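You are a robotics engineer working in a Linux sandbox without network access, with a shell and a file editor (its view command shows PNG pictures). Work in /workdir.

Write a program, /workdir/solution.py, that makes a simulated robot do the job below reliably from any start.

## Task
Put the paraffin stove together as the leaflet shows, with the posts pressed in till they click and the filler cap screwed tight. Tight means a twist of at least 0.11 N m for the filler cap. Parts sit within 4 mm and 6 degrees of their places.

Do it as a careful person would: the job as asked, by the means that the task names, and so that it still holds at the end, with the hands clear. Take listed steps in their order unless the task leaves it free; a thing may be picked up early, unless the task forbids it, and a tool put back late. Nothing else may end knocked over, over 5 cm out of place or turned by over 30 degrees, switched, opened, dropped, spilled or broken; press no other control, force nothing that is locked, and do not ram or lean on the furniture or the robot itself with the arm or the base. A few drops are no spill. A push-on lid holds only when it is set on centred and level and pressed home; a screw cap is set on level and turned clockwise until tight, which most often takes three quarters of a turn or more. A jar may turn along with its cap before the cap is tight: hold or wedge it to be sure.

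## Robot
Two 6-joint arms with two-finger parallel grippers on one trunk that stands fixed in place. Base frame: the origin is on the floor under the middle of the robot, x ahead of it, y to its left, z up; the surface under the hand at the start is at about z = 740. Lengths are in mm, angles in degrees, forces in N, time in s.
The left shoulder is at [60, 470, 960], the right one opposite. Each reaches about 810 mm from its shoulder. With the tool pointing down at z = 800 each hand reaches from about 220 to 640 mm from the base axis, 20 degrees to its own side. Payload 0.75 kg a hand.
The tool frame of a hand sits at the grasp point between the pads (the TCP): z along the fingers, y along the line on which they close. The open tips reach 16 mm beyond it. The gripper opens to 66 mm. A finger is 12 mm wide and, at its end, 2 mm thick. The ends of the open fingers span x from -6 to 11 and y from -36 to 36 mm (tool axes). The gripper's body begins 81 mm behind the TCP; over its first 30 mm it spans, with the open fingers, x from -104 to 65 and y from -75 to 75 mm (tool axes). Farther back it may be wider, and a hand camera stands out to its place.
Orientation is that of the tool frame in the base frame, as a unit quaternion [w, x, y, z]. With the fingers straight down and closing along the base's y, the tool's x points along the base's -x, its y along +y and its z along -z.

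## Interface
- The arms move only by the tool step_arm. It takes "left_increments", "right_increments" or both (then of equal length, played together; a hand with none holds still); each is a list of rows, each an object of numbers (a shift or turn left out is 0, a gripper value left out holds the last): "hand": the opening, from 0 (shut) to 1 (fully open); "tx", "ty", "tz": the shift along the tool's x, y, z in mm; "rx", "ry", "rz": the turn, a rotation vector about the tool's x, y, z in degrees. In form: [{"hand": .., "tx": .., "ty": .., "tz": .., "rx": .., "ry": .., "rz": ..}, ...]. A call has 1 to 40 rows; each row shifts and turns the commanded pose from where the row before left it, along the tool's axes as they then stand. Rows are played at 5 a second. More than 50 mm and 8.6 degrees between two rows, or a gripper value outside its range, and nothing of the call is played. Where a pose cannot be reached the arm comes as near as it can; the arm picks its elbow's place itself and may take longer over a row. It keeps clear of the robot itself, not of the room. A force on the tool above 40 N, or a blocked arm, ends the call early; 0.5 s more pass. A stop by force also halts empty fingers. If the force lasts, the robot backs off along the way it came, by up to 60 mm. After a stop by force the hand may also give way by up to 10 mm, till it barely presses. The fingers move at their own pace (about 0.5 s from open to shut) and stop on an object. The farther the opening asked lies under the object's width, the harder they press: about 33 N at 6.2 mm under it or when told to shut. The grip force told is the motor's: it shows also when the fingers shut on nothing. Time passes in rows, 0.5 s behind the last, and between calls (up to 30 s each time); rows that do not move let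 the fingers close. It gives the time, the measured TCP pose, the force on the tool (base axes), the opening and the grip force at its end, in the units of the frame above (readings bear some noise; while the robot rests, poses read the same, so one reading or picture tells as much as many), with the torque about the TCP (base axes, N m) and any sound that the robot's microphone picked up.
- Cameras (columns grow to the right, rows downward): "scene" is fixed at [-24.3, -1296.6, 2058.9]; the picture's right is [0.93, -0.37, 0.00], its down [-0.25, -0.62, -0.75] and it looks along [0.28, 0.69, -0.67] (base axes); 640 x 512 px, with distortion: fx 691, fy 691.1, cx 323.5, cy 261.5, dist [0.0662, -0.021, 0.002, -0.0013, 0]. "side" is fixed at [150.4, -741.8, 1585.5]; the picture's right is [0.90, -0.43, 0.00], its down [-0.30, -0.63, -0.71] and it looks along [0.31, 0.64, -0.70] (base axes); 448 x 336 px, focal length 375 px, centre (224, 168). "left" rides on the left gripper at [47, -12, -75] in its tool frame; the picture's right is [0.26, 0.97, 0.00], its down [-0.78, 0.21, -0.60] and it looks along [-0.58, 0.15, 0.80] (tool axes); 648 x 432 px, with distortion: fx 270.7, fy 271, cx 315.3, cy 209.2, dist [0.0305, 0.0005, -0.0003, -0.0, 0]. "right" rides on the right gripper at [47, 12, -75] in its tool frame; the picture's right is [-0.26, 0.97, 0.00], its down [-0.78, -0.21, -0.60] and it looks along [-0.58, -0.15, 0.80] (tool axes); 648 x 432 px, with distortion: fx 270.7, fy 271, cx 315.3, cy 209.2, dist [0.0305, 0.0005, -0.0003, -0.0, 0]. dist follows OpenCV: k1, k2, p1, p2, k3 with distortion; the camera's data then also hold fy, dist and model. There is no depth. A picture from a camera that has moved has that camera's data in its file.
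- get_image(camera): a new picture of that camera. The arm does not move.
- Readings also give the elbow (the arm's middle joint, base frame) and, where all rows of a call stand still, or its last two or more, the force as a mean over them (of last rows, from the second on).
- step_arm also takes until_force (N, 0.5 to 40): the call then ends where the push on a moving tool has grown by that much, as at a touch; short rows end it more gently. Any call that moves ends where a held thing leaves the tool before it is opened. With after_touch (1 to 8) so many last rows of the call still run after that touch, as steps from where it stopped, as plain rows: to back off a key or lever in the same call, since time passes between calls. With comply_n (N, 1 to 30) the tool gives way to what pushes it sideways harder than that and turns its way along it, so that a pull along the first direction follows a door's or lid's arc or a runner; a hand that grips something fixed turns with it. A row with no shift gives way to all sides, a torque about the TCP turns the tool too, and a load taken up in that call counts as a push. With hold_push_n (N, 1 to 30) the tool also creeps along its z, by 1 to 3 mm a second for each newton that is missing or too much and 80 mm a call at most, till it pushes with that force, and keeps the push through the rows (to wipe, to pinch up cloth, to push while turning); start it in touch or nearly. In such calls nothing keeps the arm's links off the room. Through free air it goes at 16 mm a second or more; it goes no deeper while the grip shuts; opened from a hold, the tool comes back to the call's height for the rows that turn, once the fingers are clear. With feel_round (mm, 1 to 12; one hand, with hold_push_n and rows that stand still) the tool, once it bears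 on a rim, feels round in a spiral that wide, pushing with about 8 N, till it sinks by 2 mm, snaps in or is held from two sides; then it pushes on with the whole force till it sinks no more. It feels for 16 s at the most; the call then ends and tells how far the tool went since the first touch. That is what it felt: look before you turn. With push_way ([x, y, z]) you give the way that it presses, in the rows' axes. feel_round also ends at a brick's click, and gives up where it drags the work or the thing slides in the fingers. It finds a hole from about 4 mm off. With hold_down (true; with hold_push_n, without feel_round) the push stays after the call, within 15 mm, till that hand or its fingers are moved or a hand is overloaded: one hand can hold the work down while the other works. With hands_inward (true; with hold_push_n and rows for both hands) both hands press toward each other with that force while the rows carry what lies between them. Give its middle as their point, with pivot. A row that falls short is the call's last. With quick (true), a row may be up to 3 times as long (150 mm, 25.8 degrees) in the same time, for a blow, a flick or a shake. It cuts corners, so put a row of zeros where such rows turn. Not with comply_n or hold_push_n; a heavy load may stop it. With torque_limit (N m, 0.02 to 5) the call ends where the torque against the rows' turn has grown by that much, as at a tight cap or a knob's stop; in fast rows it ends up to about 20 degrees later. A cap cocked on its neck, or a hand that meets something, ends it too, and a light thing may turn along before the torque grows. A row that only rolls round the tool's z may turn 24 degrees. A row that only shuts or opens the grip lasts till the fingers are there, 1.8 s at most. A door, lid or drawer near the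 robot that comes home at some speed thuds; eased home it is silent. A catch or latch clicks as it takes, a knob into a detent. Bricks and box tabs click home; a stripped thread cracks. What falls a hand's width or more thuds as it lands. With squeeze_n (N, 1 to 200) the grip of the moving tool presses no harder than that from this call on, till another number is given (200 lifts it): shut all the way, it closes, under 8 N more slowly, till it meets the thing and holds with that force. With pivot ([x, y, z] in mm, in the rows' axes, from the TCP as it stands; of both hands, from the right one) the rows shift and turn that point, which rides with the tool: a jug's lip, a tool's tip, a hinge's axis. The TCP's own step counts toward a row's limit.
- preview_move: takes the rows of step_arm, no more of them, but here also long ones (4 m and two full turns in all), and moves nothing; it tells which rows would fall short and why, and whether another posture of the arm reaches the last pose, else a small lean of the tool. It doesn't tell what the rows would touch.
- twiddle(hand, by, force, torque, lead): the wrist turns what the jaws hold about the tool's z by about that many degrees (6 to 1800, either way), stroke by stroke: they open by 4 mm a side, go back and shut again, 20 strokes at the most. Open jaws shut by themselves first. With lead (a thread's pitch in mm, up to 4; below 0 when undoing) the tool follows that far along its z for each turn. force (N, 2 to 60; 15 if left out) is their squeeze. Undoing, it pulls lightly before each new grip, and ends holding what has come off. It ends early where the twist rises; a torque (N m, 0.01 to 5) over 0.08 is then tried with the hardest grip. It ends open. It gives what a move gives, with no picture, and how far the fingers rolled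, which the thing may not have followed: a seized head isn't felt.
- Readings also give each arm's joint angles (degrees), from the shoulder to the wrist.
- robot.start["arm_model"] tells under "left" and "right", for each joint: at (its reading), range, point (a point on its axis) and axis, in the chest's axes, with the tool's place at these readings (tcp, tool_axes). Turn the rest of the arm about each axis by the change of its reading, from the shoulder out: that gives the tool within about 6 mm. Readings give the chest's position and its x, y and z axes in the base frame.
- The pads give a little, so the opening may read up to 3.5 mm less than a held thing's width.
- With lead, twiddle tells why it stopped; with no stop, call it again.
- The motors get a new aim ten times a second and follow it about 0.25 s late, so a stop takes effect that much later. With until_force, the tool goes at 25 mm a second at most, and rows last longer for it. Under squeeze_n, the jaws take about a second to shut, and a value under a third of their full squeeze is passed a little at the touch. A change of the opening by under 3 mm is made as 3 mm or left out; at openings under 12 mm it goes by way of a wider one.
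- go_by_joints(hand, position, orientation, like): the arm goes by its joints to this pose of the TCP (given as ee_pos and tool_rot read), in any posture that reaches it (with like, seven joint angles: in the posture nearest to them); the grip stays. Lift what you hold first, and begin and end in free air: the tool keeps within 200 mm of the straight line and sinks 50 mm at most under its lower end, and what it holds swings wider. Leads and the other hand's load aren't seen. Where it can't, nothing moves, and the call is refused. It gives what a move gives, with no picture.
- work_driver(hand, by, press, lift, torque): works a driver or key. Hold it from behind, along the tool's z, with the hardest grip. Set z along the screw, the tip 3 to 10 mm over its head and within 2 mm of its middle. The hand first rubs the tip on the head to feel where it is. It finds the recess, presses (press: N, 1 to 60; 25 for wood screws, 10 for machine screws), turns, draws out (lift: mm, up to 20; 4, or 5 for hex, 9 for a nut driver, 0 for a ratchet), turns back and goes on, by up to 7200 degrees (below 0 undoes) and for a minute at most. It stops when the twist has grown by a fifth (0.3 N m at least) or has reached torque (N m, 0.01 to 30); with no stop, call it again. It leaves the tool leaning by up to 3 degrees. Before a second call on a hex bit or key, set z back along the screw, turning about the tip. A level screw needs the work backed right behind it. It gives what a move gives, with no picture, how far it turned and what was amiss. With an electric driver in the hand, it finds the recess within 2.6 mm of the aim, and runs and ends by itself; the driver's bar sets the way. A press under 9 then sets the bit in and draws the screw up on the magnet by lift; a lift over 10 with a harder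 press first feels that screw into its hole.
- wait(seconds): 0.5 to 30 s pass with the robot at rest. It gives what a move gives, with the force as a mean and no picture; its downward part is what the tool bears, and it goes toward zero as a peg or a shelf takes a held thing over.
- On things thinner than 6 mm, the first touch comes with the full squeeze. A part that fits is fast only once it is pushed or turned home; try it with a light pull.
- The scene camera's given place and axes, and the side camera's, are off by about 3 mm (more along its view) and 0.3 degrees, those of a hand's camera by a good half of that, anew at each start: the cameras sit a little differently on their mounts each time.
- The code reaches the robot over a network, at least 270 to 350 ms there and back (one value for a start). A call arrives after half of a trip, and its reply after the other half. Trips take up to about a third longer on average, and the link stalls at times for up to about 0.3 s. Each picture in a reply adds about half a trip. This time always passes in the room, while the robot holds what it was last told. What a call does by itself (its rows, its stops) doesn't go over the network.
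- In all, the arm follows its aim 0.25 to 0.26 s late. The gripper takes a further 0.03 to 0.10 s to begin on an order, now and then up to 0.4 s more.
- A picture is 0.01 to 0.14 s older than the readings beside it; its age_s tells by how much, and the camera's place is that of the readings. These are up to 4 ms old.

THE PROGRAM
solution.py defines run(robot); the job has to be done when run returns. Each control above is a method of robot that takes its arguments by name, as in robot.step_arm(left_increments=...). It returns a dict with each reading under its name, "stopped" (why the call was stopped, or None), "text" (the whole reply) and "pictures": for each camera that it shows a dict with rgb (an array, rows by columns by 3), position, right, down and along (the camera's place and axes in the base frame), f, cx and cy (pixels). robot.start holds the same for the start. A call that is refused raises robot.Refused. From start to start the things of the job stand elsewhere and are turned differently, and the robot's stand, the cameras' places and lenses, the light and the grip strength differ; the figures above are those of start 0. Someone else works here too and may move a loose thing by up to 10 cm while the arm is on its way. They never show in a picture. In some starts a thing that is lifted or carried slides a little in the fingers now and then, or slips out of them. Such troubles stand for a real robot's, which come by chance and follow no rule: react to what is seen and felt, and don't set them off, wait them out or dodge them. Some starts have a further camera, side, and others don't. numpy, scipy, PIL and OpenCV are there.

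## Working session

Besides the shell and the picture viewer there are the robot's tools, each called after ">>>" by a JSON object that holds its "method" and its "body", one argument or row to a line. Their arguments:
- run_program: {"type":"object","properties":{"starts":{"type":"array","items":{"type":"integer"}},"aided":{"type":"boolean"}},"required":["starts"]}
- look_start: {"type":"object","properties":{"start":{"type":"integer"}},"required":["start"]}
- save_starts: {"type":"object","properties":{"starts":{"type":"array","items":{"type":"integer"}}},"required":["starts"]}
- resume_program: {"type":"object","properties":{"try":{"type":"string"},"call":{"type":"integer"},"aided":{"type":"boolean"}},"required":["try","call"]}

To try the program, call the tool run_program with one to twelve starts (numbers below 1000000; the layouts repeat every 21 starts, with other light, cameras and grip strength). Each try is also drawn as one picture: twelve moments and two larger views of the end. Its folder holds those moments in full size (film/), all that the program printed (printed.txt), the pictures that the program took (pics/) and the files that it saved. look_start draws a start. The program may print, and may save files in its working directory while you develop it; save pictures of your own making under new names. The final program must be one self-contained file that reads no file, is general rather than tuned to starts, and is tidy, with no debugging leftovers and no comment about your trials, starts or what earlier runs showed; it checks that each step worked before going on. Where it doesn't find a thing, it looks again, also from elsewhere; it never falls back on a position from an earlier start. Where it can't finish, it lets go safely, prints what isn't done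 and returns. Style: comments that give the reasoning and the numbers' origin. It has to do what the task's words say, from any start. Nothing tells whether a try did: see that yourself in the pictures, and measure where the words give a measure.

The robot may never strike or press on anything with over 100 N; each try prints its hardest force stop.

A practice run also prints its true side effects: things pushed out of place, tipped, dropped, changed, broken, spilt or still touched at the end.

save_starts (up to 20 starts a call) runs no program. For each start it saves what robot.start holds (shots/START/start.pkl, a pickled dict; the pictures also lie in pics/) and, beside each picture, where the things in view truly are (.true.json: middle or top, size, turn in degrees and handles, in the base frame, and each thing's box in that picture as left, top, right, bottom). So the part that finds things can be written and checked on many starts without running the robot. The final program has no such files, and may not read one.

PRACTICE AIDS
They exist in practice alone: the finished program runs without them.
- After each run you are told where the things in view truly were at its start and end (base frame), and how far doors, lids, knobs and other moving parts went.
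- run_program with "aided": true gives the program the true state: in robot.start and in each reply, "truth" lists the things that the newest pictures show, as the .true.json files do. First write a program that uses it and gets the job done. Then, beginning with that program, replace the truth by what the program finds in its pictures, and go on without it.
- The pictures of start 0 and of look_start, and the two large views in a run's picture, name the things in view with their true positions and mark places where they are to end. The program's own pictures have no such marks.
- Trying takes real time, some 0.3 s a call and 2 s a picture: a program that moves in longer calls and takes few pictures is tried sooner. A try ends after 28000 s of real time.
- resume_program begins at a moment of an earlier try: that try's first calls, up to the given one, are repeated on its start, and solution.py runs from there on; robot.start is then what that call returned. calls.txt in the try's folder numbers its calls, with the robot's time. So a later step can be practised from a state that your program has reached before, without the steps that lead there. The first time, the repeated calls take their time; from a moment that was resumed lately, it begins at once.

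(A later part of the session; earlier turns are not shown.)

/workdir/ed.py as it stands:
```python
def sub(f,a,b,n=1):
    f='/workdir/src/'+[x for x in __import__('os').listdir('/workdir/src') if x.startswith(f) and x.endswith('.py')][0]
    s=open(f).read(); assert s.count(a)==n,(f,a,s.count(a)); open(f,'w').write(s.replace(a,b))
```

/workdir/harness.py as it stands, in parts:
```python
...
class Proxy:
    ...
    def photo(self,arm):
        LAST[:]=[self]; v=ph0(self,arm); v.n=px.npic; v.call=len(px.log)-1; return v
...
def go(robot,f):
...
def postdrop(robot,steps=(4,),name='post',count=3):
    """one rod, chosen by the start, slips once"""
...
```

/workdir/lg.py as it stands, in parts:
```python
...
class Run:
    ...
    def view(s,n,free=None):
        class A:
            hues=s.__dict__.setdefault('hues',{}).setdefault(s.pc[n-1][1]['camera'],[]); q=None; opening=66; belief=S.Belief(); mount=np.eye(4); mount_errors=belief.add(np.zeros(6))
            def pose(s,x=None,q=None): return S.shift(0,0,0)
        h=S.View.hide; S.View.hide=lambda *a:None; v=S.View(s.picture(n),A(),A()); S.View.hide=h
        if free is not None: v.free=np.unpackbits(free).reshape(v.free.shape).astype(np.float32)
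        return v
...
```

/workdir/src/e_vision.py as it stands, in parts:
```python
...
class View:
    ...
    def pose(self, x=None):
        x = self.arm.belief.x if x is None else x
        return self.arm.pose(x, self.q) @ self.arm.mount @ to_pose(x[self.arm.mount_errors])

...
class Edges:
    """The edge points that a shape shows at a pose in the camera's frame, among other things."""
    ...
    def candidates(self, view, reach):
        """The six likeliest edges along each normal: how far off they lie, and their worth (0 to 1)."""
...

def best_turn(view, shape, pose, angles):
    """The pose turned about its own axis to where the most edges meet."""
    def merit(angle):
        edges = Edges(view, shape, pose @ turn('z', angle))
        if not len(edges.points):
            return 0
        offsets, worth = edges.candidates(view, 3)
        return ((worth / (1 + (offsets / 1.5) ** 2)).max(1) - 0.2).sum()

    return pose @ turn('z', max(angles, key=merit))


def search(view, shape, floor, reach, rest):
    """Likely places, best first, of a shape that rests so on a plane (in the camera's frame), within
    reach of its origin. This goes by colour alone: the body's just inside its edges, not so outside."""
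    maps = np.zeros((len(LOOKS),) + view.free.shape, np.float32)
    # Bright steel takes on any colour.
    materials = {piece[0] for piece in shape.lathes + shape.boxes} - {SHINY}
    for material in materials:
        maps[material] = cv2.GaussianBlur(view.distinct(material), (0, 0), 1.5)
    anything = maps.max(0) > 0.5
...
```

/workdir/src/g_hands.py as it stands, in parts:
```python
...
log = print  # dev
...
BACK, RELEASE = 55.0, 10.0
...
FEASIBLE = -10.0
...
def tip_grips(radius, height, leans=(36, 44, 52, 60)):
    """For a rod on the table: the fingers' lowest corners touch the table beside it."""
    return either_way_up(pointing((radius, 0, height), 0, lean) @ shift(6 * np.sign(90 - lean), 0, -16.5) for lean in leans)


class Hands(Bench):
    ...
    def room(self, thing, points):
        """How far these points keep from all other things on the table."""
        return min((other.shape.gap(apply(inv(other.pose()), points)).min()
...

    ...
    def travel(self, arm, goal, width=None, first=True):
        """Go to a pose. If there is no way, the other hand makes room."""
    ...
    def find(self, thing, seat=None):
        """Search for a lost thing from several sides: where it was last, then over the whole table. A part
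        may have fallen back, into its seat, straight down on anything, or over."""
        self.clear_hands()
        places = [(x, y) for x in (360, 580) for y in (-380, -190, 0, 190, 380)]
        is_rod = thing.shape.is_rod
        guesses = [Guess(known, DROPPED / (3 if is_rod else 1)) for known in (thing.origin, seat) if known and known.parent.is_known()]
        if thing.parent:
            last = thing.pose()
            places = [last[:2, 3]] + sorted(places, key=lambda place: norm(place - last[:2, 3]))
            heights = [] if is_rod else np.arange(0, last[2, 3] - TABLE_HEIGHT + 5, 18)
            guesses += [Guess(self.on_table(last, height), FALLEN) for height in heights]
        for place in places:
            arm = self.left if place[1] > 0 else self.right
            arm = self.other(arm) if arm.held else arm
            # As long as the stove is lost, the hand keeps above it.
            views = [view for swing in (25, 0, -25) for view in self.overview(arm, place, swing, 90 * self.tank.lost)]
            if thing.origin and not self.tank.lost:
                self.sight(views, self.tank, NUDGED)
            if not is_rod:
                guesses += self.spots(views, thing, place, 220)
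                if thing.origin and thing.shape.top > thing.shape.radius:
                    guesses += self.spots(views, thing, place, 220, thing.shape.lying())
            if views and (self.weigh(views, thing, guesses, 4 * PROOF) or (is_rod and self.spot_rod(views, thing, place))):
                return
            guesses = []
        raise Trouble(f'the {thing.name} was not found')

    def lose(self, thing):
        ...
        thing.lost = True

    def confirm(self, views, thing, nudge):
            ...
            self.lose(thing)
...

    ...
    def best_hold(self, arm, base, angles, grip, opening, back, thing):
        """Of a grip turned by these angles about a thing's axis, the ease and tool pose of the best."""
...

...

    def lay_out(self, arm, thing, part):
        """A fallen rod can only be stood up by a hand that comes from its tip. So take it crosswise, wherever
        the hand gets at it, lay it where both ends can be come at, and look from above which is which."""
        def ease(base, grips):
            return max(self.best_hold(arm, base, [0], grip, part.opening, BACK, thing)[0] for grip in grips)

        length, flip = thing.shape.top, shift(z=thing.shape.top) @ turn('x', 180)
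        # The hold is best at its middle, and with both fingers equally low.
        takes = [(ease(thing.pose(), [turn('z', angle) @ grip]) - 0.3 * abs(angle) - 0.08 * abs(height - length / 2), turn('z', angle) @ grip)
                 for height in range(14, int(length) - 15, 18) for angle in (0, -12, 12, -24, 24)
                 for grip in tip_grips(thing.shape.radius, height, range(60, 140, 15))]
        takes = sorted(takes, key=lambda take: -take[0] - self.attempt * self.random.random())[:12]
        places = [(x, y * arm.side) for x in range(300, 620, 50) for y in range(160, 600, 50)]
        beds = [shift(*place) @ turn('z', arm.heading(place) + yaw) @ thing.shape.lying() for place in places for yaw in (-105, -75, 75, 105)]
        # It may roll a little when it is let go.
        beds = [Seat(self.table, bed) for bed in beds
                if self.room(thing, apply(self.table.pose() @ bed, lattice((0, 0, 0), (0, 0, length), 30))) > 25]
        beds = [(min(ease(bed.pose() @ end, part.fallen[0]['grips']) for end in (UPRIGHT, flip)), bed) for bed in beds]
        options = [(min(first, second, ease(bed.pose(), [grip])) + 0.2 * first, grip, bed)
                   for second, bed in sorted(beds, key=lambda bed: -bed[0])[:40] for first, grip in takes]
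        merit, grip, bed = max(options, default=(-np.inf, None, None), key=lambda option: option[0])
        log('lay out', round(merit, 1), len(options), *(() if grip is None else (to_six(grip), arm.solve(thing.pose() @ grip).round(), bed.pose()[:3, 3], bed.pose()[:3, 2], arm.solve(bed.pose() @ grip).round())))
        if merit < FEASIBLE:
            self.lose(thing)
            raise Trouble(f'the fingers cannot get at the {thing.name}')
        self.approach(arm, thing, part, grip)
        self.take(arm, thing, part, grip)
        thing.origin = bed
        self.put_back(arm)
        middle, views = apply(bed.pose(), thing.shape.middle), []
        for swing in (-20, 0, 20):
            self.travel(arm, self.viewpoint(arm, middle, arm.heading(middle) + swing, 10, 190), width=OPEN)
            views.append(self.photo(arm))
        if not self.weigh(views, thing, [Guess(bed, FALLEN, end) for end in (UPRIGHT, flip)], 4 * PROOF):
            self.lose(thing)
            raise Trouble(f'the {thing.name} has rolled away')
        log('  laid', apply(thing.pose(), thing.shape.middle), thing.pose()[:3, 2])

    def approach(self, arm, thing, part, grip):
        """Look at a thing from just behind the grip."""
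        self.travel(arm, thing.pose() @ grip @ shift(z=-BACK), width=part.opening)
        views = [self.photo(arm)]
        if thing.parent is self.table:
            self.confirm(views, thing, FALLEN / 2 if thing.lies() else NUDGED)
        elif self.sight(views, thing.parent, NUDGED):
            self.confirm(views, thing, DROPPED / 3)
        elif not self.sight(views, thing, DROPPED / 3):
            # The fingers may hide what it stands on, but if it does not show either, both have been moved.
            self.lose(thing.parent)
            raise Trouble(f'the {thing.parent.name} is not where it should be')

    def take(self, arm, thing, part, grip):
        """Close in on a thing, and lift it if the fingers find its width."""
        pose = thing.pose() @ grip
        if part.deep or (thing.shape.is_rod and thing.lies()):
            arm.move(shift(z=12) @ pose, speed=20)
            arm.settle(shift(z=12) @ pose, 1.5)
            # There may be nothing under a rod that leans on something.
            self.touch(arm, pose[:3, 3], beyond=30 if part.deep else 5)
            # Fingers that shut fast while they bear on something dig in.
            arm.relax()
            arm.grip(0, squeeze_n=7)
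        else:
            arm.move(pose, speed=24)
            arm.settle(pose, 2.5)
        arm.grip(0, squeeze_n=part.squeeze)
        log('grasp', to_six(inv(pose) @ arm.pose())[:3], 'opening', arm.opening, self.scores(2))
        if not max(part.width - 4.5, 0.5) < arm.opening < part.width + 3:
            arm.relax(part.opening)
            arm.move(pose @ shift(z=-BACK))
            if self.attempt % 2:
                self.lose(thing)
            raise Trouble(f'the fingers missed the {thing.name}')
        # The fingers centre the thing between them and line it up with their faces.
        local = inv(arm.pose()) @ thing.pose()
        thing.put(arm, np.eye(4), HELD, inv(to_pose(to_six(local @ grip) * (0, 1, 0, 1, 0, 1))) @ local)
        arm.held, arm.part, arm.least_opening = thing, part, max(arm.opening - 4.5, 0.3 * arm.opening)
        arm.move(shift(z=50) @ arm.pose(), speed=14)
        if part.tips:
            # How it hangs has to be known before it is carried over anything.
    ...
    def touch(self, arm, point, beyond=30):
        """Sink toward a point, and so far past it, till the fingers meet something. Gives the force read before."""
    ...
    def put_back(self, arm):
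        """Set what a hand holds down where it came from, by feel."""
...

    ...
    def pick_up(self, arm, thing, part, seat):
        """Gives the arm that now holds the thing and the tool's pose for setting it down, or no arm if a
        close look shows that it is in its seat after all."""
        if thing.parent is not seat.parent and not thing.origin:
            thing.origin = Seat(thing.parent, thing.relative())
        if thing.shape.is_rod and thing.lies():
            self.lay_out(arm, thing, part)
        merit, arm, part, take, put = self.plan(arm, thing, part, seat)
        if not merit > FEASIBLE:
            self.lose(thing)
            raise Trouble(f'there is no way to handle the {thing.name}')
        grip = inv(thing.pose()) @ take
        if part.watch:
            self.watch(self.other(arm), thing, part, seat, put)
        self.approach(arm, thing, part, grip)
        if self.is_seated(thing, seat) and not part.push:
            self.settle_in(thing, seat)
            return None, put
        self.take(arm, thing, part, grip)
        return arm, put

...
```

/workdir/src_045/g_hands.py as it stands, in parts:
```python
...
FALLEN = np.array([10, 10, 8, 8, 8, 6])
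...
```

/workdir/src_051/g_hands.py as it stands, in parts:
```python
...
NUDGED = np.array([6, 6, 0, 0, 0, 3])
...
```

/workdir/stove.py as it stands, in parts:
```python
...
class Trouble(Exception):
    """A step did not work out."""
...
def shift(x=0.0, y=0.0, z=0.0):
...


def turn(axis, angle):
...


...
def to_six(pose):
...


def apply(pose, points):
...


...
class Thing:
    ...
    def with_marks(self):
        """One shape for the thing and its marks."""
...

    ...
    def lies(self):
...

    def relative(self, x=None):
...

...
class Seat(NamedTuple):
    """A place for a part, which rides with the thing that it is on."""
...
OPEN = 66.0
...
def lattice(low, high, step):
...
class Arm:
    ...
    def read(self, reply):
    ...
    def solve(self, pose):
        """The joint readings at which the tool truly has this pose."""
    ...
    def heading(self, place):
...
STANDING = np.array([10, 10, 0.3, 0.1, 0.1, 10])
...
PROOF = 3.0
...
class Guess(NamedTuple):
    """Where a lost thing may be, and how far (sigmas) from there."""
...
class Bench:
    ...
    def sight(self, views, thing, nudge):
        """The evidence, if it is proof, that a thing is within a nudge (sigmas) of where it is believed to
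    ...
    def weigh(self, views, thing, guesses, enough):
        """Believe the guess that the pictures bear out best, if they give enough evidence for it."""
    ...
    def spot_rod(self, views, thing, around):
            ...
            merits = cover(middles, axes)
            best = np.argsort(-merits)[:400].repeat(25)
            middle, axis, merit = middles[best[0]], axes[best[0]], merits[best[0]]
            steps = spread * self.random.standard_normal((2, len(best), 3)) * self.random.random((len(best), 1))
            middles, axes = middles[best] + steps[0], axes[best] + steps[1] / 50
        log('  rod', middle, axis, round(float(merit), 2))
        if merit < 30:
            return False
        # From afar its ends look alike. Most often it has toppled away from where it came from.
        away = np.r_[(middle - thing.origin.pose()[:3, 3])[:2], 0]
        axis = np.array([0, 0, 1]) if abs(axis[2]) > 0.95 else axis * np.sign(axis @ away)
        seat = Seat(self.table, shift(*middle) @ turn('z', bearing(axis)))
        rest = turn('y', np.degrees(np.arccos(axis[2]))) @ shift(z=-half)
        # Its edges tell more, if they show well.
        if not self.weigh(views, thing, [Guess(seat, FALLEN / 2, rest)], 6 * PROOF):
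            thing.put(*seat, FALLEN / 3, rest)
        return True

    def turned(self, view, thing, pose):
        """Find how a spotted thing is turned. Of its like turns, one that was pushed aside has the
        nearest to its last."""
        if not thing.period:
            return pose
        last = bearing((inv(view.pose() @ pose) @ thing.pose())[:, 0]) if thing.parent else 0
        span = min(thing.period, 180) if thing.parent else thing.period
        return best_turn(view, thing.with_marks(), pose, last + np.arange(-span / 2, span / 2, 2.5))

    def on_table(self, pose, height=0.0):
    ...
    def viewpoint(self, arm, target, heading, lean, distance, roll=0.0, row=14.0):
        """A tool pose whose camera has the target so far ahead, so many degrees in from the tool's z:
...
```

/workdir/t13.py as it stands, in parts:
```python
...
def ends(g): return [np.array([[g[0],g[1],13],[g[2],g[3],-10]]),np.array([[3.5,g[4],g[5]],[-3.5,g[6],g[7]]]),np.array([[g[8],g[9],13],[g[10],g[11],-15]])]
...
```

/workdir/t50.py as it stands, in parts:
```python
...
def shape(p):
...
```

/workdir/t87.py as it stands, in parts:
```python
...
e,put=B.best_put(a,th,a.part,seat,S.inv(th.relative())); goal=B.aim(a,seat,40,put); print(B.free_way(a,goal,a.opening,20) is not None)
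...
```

View /workdir/v/a.png

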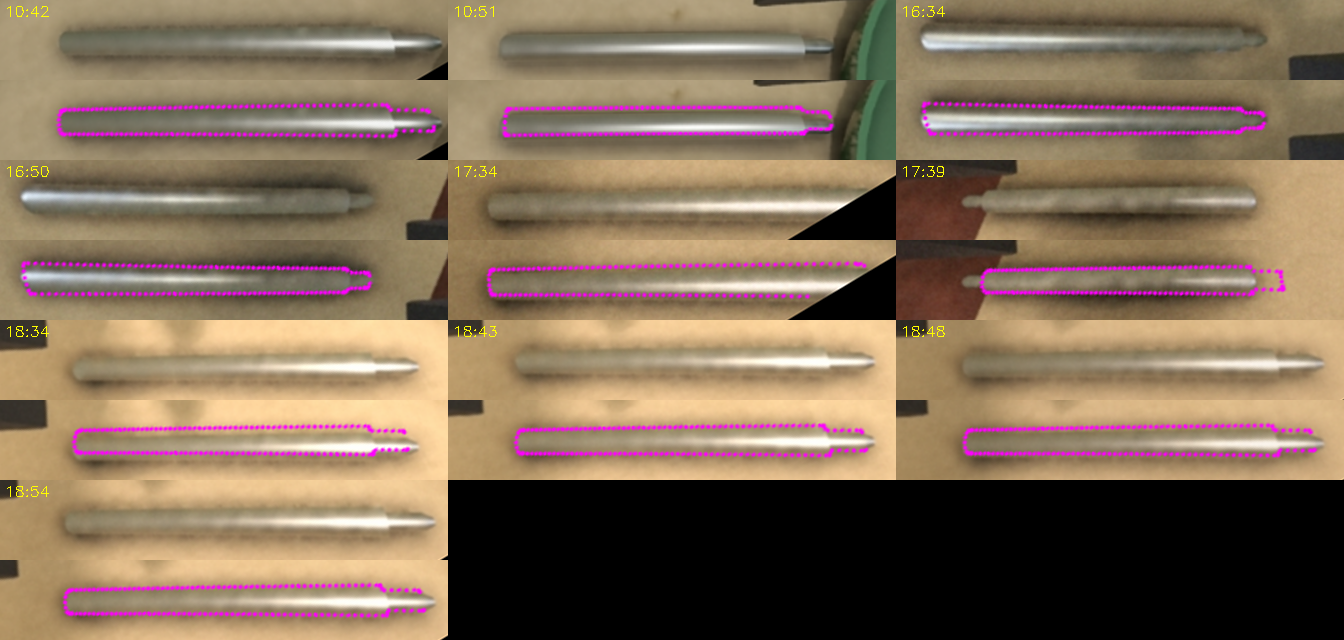

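```bash
cd /workdir && cat > /tmp/e.py <<'EOF'
from ed import sub
s=open('src/e_vision.py').read()
a=s.index("def best_turn("); b=s.index("def search(")
s=s[:a]+'''def agreement(view, shape, pose, step=3.0):
    """How many more edges than by chance meet those of a shape at just this pose."""
    edges = Edges(view, shape, pose, step=step)
    if not len(edges.points):
        return 0
    offsets, worth = edges.candidates(view, 3)
    return ((worth / (1 + (offsets / 1.5) ** 2)).max(1) - 0.2).sum()


'''+s[b:]
open('src/e_vision.py','w').write(s)
sub('f', "        return best_turn(view, thing.with_marks(), pose, last + np.arange(-span / 2, span / 2, 2.5))\n",
"""        shape, poses = thing.with_marks(), [pose @ turn('z', last + angle) for angle in np.arange(-span / 2, span / 2, 2.5)]
        return max(poses, key=lambda pose: agreement(view, shape, pose))
""")
sub('f', """        # From afar its ends look alike. Most often it has toppled away from where it came from.
        away = np.r_[(middle - thing.origin.pose()[:3, 3])[:2], 0]
        axis = np.array([0, 0, 1]) if abs(axis[2]) > 0.95 else axis * np.sign(axis @ away)
""", """        # One that still stands has its tip up. Else its ends are told apart later.
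        axis *= np.sign(axis[2])
""")
sub('f', "thing.put(*seat, FALLEN / 3, rest)", "thing.put(*seat, FALLEN / 2, rest)")
s=open('src/g_hands.py').read()
a=s.index("    def lay_out("); b=s.index("    def approach(")
s=s[:a]+'''    def lay_out(self, arm, thing, part):
        """A fallen rod can only be stood up by a hand that comes from its tip. So take it crosswise, wherever
        the hand gets at it, and lay it where both ends can be come at."""
        def ease(base, grips):
            return max(self.best_hold(arm, base, [0], grip, part.opening, BACK, thing)[0] for grip in grips)

        length, lying = thing.shape.top, thing.shape.lying()
        # The hold is best at its middle, and with both fingers equally low.
        takes = [(ease(thing.pose(), [turn('z', angle) @ grip]) - 0.3 * abs(angle) - 0.15 * abs(aside), turn('z', angle) @ grip)
                 for aside in (0, -20, 20, -40, 40) for angle in (0, -12, 12, -24, 24)
                 for grip in tip_grips(thing.shape.radius, length / 2 + aside, range(45, 140, 15))]
        takes = sorted(takes, key=lambda take: -take[0] - self.attempt * self.random.random())[:12]
        places = [(x, y * arm.side) for x in range(300, 620, 40) for y in range(160, 540, 40)]
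        beds = [Seat(self.table, shift(*place) @ turn('z', arm.heading(place) + yaw)) for place in places for yaw in (-105, -75, 75, 105)]
        # It may be held off its middle, and roll a little when it is let go.
        beds = [bed for bed in beds if self.room(thing, apply(bed.pose() @ lying, lattice((0, 0, -25), (0, 0, length + 25), 30))) > 20]
        beds = [(min(ease(bed.pose() @ turn('z', yaw) @ lying, part.fallen[0]['grips']) for yaw in (0, 180)), bed) for bed in beds]
        options = [(min(first, second, ease(bed.pose() @ lying, [grip])) + 0.2 * first, grip, bed)
                   for second, bed in sorted(beds, key=lambda bed: -bed[0])[:40] for first, grip in takes]
        merit, grip, bed = max(options, default=(-np.inf, None, None), key=lambda option: option[0])
        log('lay out', round(merit, 1), len(options), *(() if grip is None else (to_six(grip), arm.solve(thing.pose() @ grip).round(), bed.pose()[:3, 3], bed.pose()[:3, 0], arm.solve(bed.pose() @ lying @ grip).round())))
        if merit < FEASIBLE:
            self.lose(thing)
            raise Trouble(f'the fingers cannot get at the {thing.name}')
        self.approach(arm, thing, part, grip)
        self.take(arm, thing, part, grip)
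        thing.origin = Seat(self.table, bed.frame @ lying)
        self.put_back(arm)
        self.tell_ends(arm, thing, bed)

    def tell_ends(self, arm, thing, bed):
        """Look at a rod that lies flat from close above. Its long edges fit anywhere along it and either way
        round, so all of these poses are tried for the few edges at its ends."""
        middle, lying, views = bed.pose()[:3, 3], thing.shape.lying(), []
        for swing in (-20, 0, 20):
            self.travel(arm, self.viewpoint(arm, middle, arm.heading(middle) + swing, 10, 210), width=OPEN)
            views.append(self.photo(arm))
        if not self.weigh(views, thing, [Guess(bed, STANDING, lying)], 2 * PROOF):
            self.lose(thing)
            raise Trouble(f'the {thing.name} has rolled away')
        frames = [thing.relative() @ inv(lying) @ shift(along) @ turn('z', yaw) for along in np.arange(-60, 60, 1.5) for yaw in (0, 180)]
        eyes = [inv(view.pose()) @ self.table.pose() for view in views]
        frame = max(frames, key=lambda frame: sum(agreement(view, thing.shape, eye @ frame @ lying, 1.5) for view, eye in zip(views, eyes)))
        thing.put(self.table, frame, STANDING / 10, lying)
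        log('  laid', apply(thing.pose(), thing.shape.middle), thing.pose()[:3, 2])

'''+s[b:]
open('src/g_hands.py','w').write(s)
sub('g', """        if thing.parent is self.table:
            self.confirm(views, thing, FALLEN / 2 if thing.lies() else NUDGED)
""", """        if thing.shape.is_rod and thing.lies():
            # Its edges may be too faint against its shadow.
            self.sight(views, thing, STANDING / 5)
        elif thing.parent is self.table:
            self.confirm(views, thing, FALLEN / 2 if thing.lies() else NUDGED)
""")
sub('g', "            if self.attempt % 2:\n                self.lose(thing)", "            if self.attempt % 2 or thing.lies():\n                self.lose(thing)")
sub('g', "self.weigh(views, thing, guesses, 4 * PROOF) or (is_rod", "self.weigh(views, thing, guesses, (7 if is_rod else 4) * PROOF) or (is_rod")
sub('g', "self.touch(arm, pose[:3, 3], beyond=30 if part.deep else 5)", "self.touch(arm, pose[:3, 3], beyond=30 if part.deep else 7)")
EOF
python3 /tmp/e.py && python3 build.py && cat > solution.py <<'EOF'
import sys; sys.path.insert(0,'/workdir')
from harness import *
def run(robot): go(robot,lambda r:postdrop(r,steps=(1,2,3,4,5,6)))
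EOF
sed -i 's/^print(B.free_way.*//; s/^B=bench(.058_start11.*//; s/^seat=.*//; s/^e,put.*//' t87.py; python3 t87.py | grep -v 'evidence\|guess'
```

```text
  rod [553.86 337.41   5.52] [-1.    0.06  0.04] 42.26
lay out 0.6 480 [ -12.22   -2.6   104.97 -136.54  -14.35 -104.77] [-11.  46.  92. -21.  28.  10.] [300.   520.   741.18] [0.06 1.   0.  ] [ 26.  35. 116. -11.  45. 128.]
10 Stop() 5.628101348876953
  rod [634.58 185.87   9.29] [0.13 0.99 0.07] 118.02
lay out -12.5 432 [-12.02   2.56  69.55  12.56 119.49  -7.25] [-18.  75.  35. -30.  55. -88.] [500.   520.   739.88] [-0.15 -0.99 -0.  ] [-6. 55. 79. 33. 60. 70.]
12 Trouble('the fingers cannot get at the post') 4.36384391784668
  rod [706.99 412.53  27.84] [-0.87 -0.36  0.34] 69.2
lay out 8.6 360 [-10.91   0.    73.92 166.3    0.    68.88] [ -8.  71.  38.  16.  51. -38.] [380.   160.   738.21] [-0.86 -0.51 -0.  ] [ -63.   54.   89.   55.   58. -133.]
13 Stop() 3.9084229469299316
  rod [631.92 436.85  30.3 ] [-0.95  0.24  0.22] 93.98
lay out 9.7 192 [-12.49   0.    64.97 142.8    0.   109.58] [-2. 68. 40. -2. 70. 11.] [380.   160.   737.76] [-0.86 -0.51  0.  ] [-50.  48.  89.  20.  44. -97.]
16 Stop() 2.528951406478882
  rod [702.68 393.56  43.77] [ 0.87  0.21 -0.44] 66.22
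lay out -7.6 312 [  -9.97   -4.44  113.92 -154.91  -32.93  -64.16] [ -4.  57.  61. -15.  39. -24.] [300.   520.   740.48] [0.06 1.   0.  ] [ 38.  52.  98. -21.  78. 133.]
17 Stop() 2.8093039989471436
```

```bash
cd /workdir && ls && cat solution.py && wc -l src/* final.py && cat harness.py
```

```text
__pycache__
build.py
dev.py
drop.sh
dry.py
e1.py
e2.py
e3.py
ed.py
fake.py
final.py
harness.py
kin.py
ld.py
lg.py
lib_true.py
mont.py
off.py
ov.py
pics
plot.py
rep.sh
runs
shots
solution.py
src
src_037
src_043
src_044
src_045
src_046
src_051
src_053
src_056
start0
stove.py
stove_old.py
t1.py
t10.py
t11.py
t12.py
t13.py
t14.py
t15.py
t16.py
t17.py
t18.py
t19.py
t2.py
t20.py
t21.py
t22.py
t23.py
t24.py
t25.py
t26.py
t27.py
t28.py
t29.py
t3.py
t30.py
t31.py
t32.py
t33.py
t34.py
t35.py
t36.py
t37.py
t38.py
t39.py
t4.py
t40.py
t41.py
t42.py
t43.py
t44.py
t45.py
t5.py
t50.py
t51.py
t52.py
t53.py
t6.py
t60.py
t61.py
t62.py
t63.py
t64.py
t65.py
t66.py
t67.py
t68.py
t69.py
t7.py
t70.py
t71.py
t72.py
t73.py
t74.py
t75.py
t76.py
t77.py
t78.py
t79.py
t8.py
t80.py
t81.py
t82.py
t83.py
t84.py
t85.py
t86.py
t87.py
t88.py
t89.py
t9.py
tr.py
v
vis0.py
whole_wrapper.py
import sys; sys.path.insert(0,'/workdir')
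from harness import *
def run(robot): go(robot,lambda r:postdrop(r,steps=(1,2,3,4,5,6)))
   181 src/a_geo.py
    61 src/b_parts.py
    90 src/c_belief.py
   282 src/d_arm.py
   302 src/e_vision.py
   272 src/f_bench.py
   649 src/g_hands.py
   192 src/h_steps.py
  2012 final.py
  4041 total
# dev only: logs calls and fits
import pickle,time,os,traceback,numpy as np
import stove as S
np.set_printoptions(precision=2,suppress=True,linewidth=200)
class Proxy:
    def __init__(s,robot):
        s._r=robot; s.start=robot.start; s.Refused=robot.Refused; s.log=[('start',{},s.strip(robot.start))]; s.npic=0; s.fits=[]; s.t=0; s.truth=robot.start.get('truth')
    def strip(s,r):
        r=dict(r)
        if r.get('pictures'): r['pictures']={k:{a:b for a,b in v.items() if a!='rgb'} for k,v in r['pictures'].items()}
        return r
    def __getattr__(s,n):
        f=getattr(s._r,n)
        def call(**kw):
            r=f(**kw); s.log.append((n,kw,s.strip(r))); s.t=r.get('t',s.t)
            if n=='get_image': s.npic+=1; s.truth=r.get('truth',s.truth)
            extra=[l for l in r['text'].split('\n') if l and not any(l.startswith(k) for k in ('t:','left_','right_','chest','left joints','right joints'))] if n!='get_image' else []
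            if r.get('stopped') or extra: print(f'  [{len(s.log)-1}] !!',n,r['stopped'],extra)
            return r
        return call
def hook(px):
    m0=S.match; ph0=S.Bench.photo
    def photo(self,arm):
        LAST[:]=[self]; v=ph0(self,arm); v.n=px.npic; v.call=len(px.log)-1; return v
    S.Bench.photo=photo
    c0=S.Bench.compare
    def compare(self,view,thing,guess=None):
        sc,cnt,l=c0(self,view,thing,guess); C=S.inv(view.pose())
        px.fits.append(dict(n=view.n,call=view.call,arm=view.arm.name,name=thing.name,shape=thing.shape,pose=C@thing.pose(),prior=l[1],change=l[2],info=l[3],score=sc,count=cnt,others=[(o.shape,C@o.pose()) for o in self.known([thing])],free=np.packbits(view.free>0),cam=view.pose(),guess=guess))
        return sc,cnt,l
    S.Bench.compare=compare
LAST=[]
def dump():
    if LAST: save(LAST[-1],'end')
def go(robot,f):
    import sys,io
    px=Proxy(robot); hook(px); t=time.time(); out=sys.stdout; sys.stdout=buf=io.StringIO()
    try: f(px)
    except S.Trouble as e: print('TROUBLE',e); dump()
    except Exception: traceback.print_exc(file=buf); dump()
    finally:
        pickle.dump(dict(log=px.log,fits=px.fits),open('log.pkl','wb')); print('real %.0fs cpu %.0fs calls %d'%(time.time()-t,time.process_time(),len(px.log)))
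        sys.stdout=out; open('dev.txt','w').write(buf.getvalue())
        print('\n'.join([l[:90] for l in buf.getvalue().splitlines() if l.startswith(('TROUBLE','>> FAILED','Traceback'))][-3:]))

class P(pickle.Pickler):
    def persistent_id(s,o): return 'robot' if isinstance(o,Proxy) else None
def save(B,name):
    B.calls=getattr(B,'calls0',0)+len(B.robot.log)-1
    with open(f'state_{name}.pkl','wb') as f: P(f).dump(B)
    print(f'== saved {name} at call {B.calls} t={B.robot.t}')
def load(robot,run,name):
    import glob
    class U(pickle.Unpickler):
        def persistent_load(s,i): return robot
    B=U(open(sorted(glob.glob(f'/workdir/runs/{run}*'))[0]+f'/state_{name}.pkl','rb')).load(); B.calls0=B.calls
    if not hasattr(B,'attempt'): B.attempt=0; B.random=np.random.default_rng(0)
    for t in B.things+[B.table]:
        for k,v in (('marks',[]),('origin',None),('clicked',False)):
            if not hasattr(t,k): setattr(t,k,v)
        if t.shape: t.shape.is_rod=t.shape.top>10*t.shape.radius
    for a in (B.left,B.right):
        if not hasattr(a,'part'): a.part=None
        if not hasattr(a,'hues'): a.hues=[]
    return B
def resume(robot,run,name):
    B=load(robot,run,name); L,R=B.left,B.right
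    if not hasattr(B.tank,'lost'):
        for t in B.things+[B.table]: t.lost=t.parent is None and t is not B.table
        B.wicks.period=B.posts.period=180
        L.pair=R.pair=L,R
        for a in (L,R): a.read(robot.start); a.anchored=False; a.least_opening=0
    return B
def whole(robot,B=None,first=0,last=99):
    B=B or S.Assembly(robot)
    for t in B.things:
        pass
    for k,(name,step) in enumerate(B.steps()):
        if k<first or k>last: continue
        step(); save(B,'s%d'%k)
    B.persist(B.finish)

def inject(B,names,rng,span=(0.1,0.6)):
    """the named parts are let slip once each, somewhere on the first carry"""
    todo=set(names); t0=S.Hands.travel
    def travel(s,arm,goal,width=None,first=True):
        if arm.held and arm.held.name in todo:
            todo.discard(arm.held.name); f0=arm.follow
            def follow(path,width=None):
                del arm.follow
                k=max(2,int(len(path)*rng.uniform(*span))); path=path[:k+3]; o=arm.opening
                cmds=[q-arm.lag(q,0) for q in path]
                print('>> DROP',arm.held.name,'row',k,'at',(arm.pose(q=path[min(k,len(path)-1)])@arm.held.relative())[:3,3])
                arm.send(cmds+[cmds[-1]]*3,[None]*(len(cmds)-3)+[min(o+8,66),None,None,None,0])
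                raise S.Trouble('not dropped?')
            arm.follow=follow
        return t0(s,arm,goal,width,first)
    S.Hands.travel=travel

def inject2(B,names,rng,rows=(3,10)):
    """every thing of these names is let slip once, early on its first carry; the state is saved at each search"""
    done=set(); t0=S.Hands.travel; f0=S.Hands.find; n=[0]
    def travel(s,arm,goal,width=None,first=True):
        if arm.held and arm.held.name in names and id(arm.held) not in done:
            done.add(id(arm.held))
            def follow(path,width=None):
                del arm.follow
                k=int(rng.integers(*rows)); path=path[:k+3]; o=arm.opening
                cmds=[q-arm.lag(q,0) for q in path]
                print('>> DROP',arm.held.name,'row',k,'at',(arm.pose(q=path[min(k,len(path)-1)])@arm.held.relative())[:3,3])
                arm.send(cmds+[cmds[-1]]*3,[None]*(len(cmds)-3)+[min(o+8,66),None,None,None,0])
                raise S.Trouble('not dropped?')
            arm.follow=follow
        return t0(s,arm,goal,width,first)
    def find(s,thing,seat=None):
        n[0]+=1; s.sought=thing; save(s,'f%d'%n[0]); print('   find',thing.name,'pictures from',s.robot.npic+1)
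        try: return f0(s,thing,seat)
        finally:
            T=[t for t in s.robot.truth or [] if t['name']==thing.name]
            print('   found' if not thing.lost else '   NOT FOUND',thing.name,'mid',S.apply(thing.pose(),thing.shape.middle),'axis',thing.pose()[:3,2],'| truth',[t['centre'] for t in T])
    S.Hands.travel=travel; S.Hands.find=find
def droptest(robot,names,steps,attempts=4):
    B=S.Assembly(robot); B.look_round(); save(B,'s0')
    inject2(B,names,np.random.default_rng(int(abs(robot.start['left_ee_pos'][0])*10)))
    def place(arm,thing,part,x=0.,y=0.,z=0.):
        try:
            B.persist(B.fit,arm,thing,part,S.Seat(B.tank,S.shift(x,y,z)),attempts=attempts); print('>> OK',thing.name,B.attempt)
            if thing.name in ('heat jacket','post','drip plate'): B.tank.marks.append(thing)
        except S.Trouble as e:
            print('>> FAILED',thing.name,e); B.persist(B.finish,attempts=3)
    S.Assembly.place=lambda s,*a,**k:place(*a,**k)
    for k in steps: B.steps()[k][1](); save(B,'s%d'%k)
    B.persist(B.finish)
def postdrop(robot,steps=(4,),name='post',count=3):
    """one rod, chosen by the start, slips once"""
    B=S.Assembly(robot); B.look_round(); save(B,'s0')
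    seed=int(abs(robot.start['left_ee_pos'][0])*10); k=seed%count; t=[]
    class Names:
        def __contains__(s,n):
            if n!=name: return False
            if B.left.held not in t: t.append(B.left.held)
            return t.index(B.left.held)==k
    inject2(B,Names(),np.random.default_rng(seed))
    for j in steps: B.steps()[j][1](); save(B,'s%d'%j)
    B.persist(B.finish)
```

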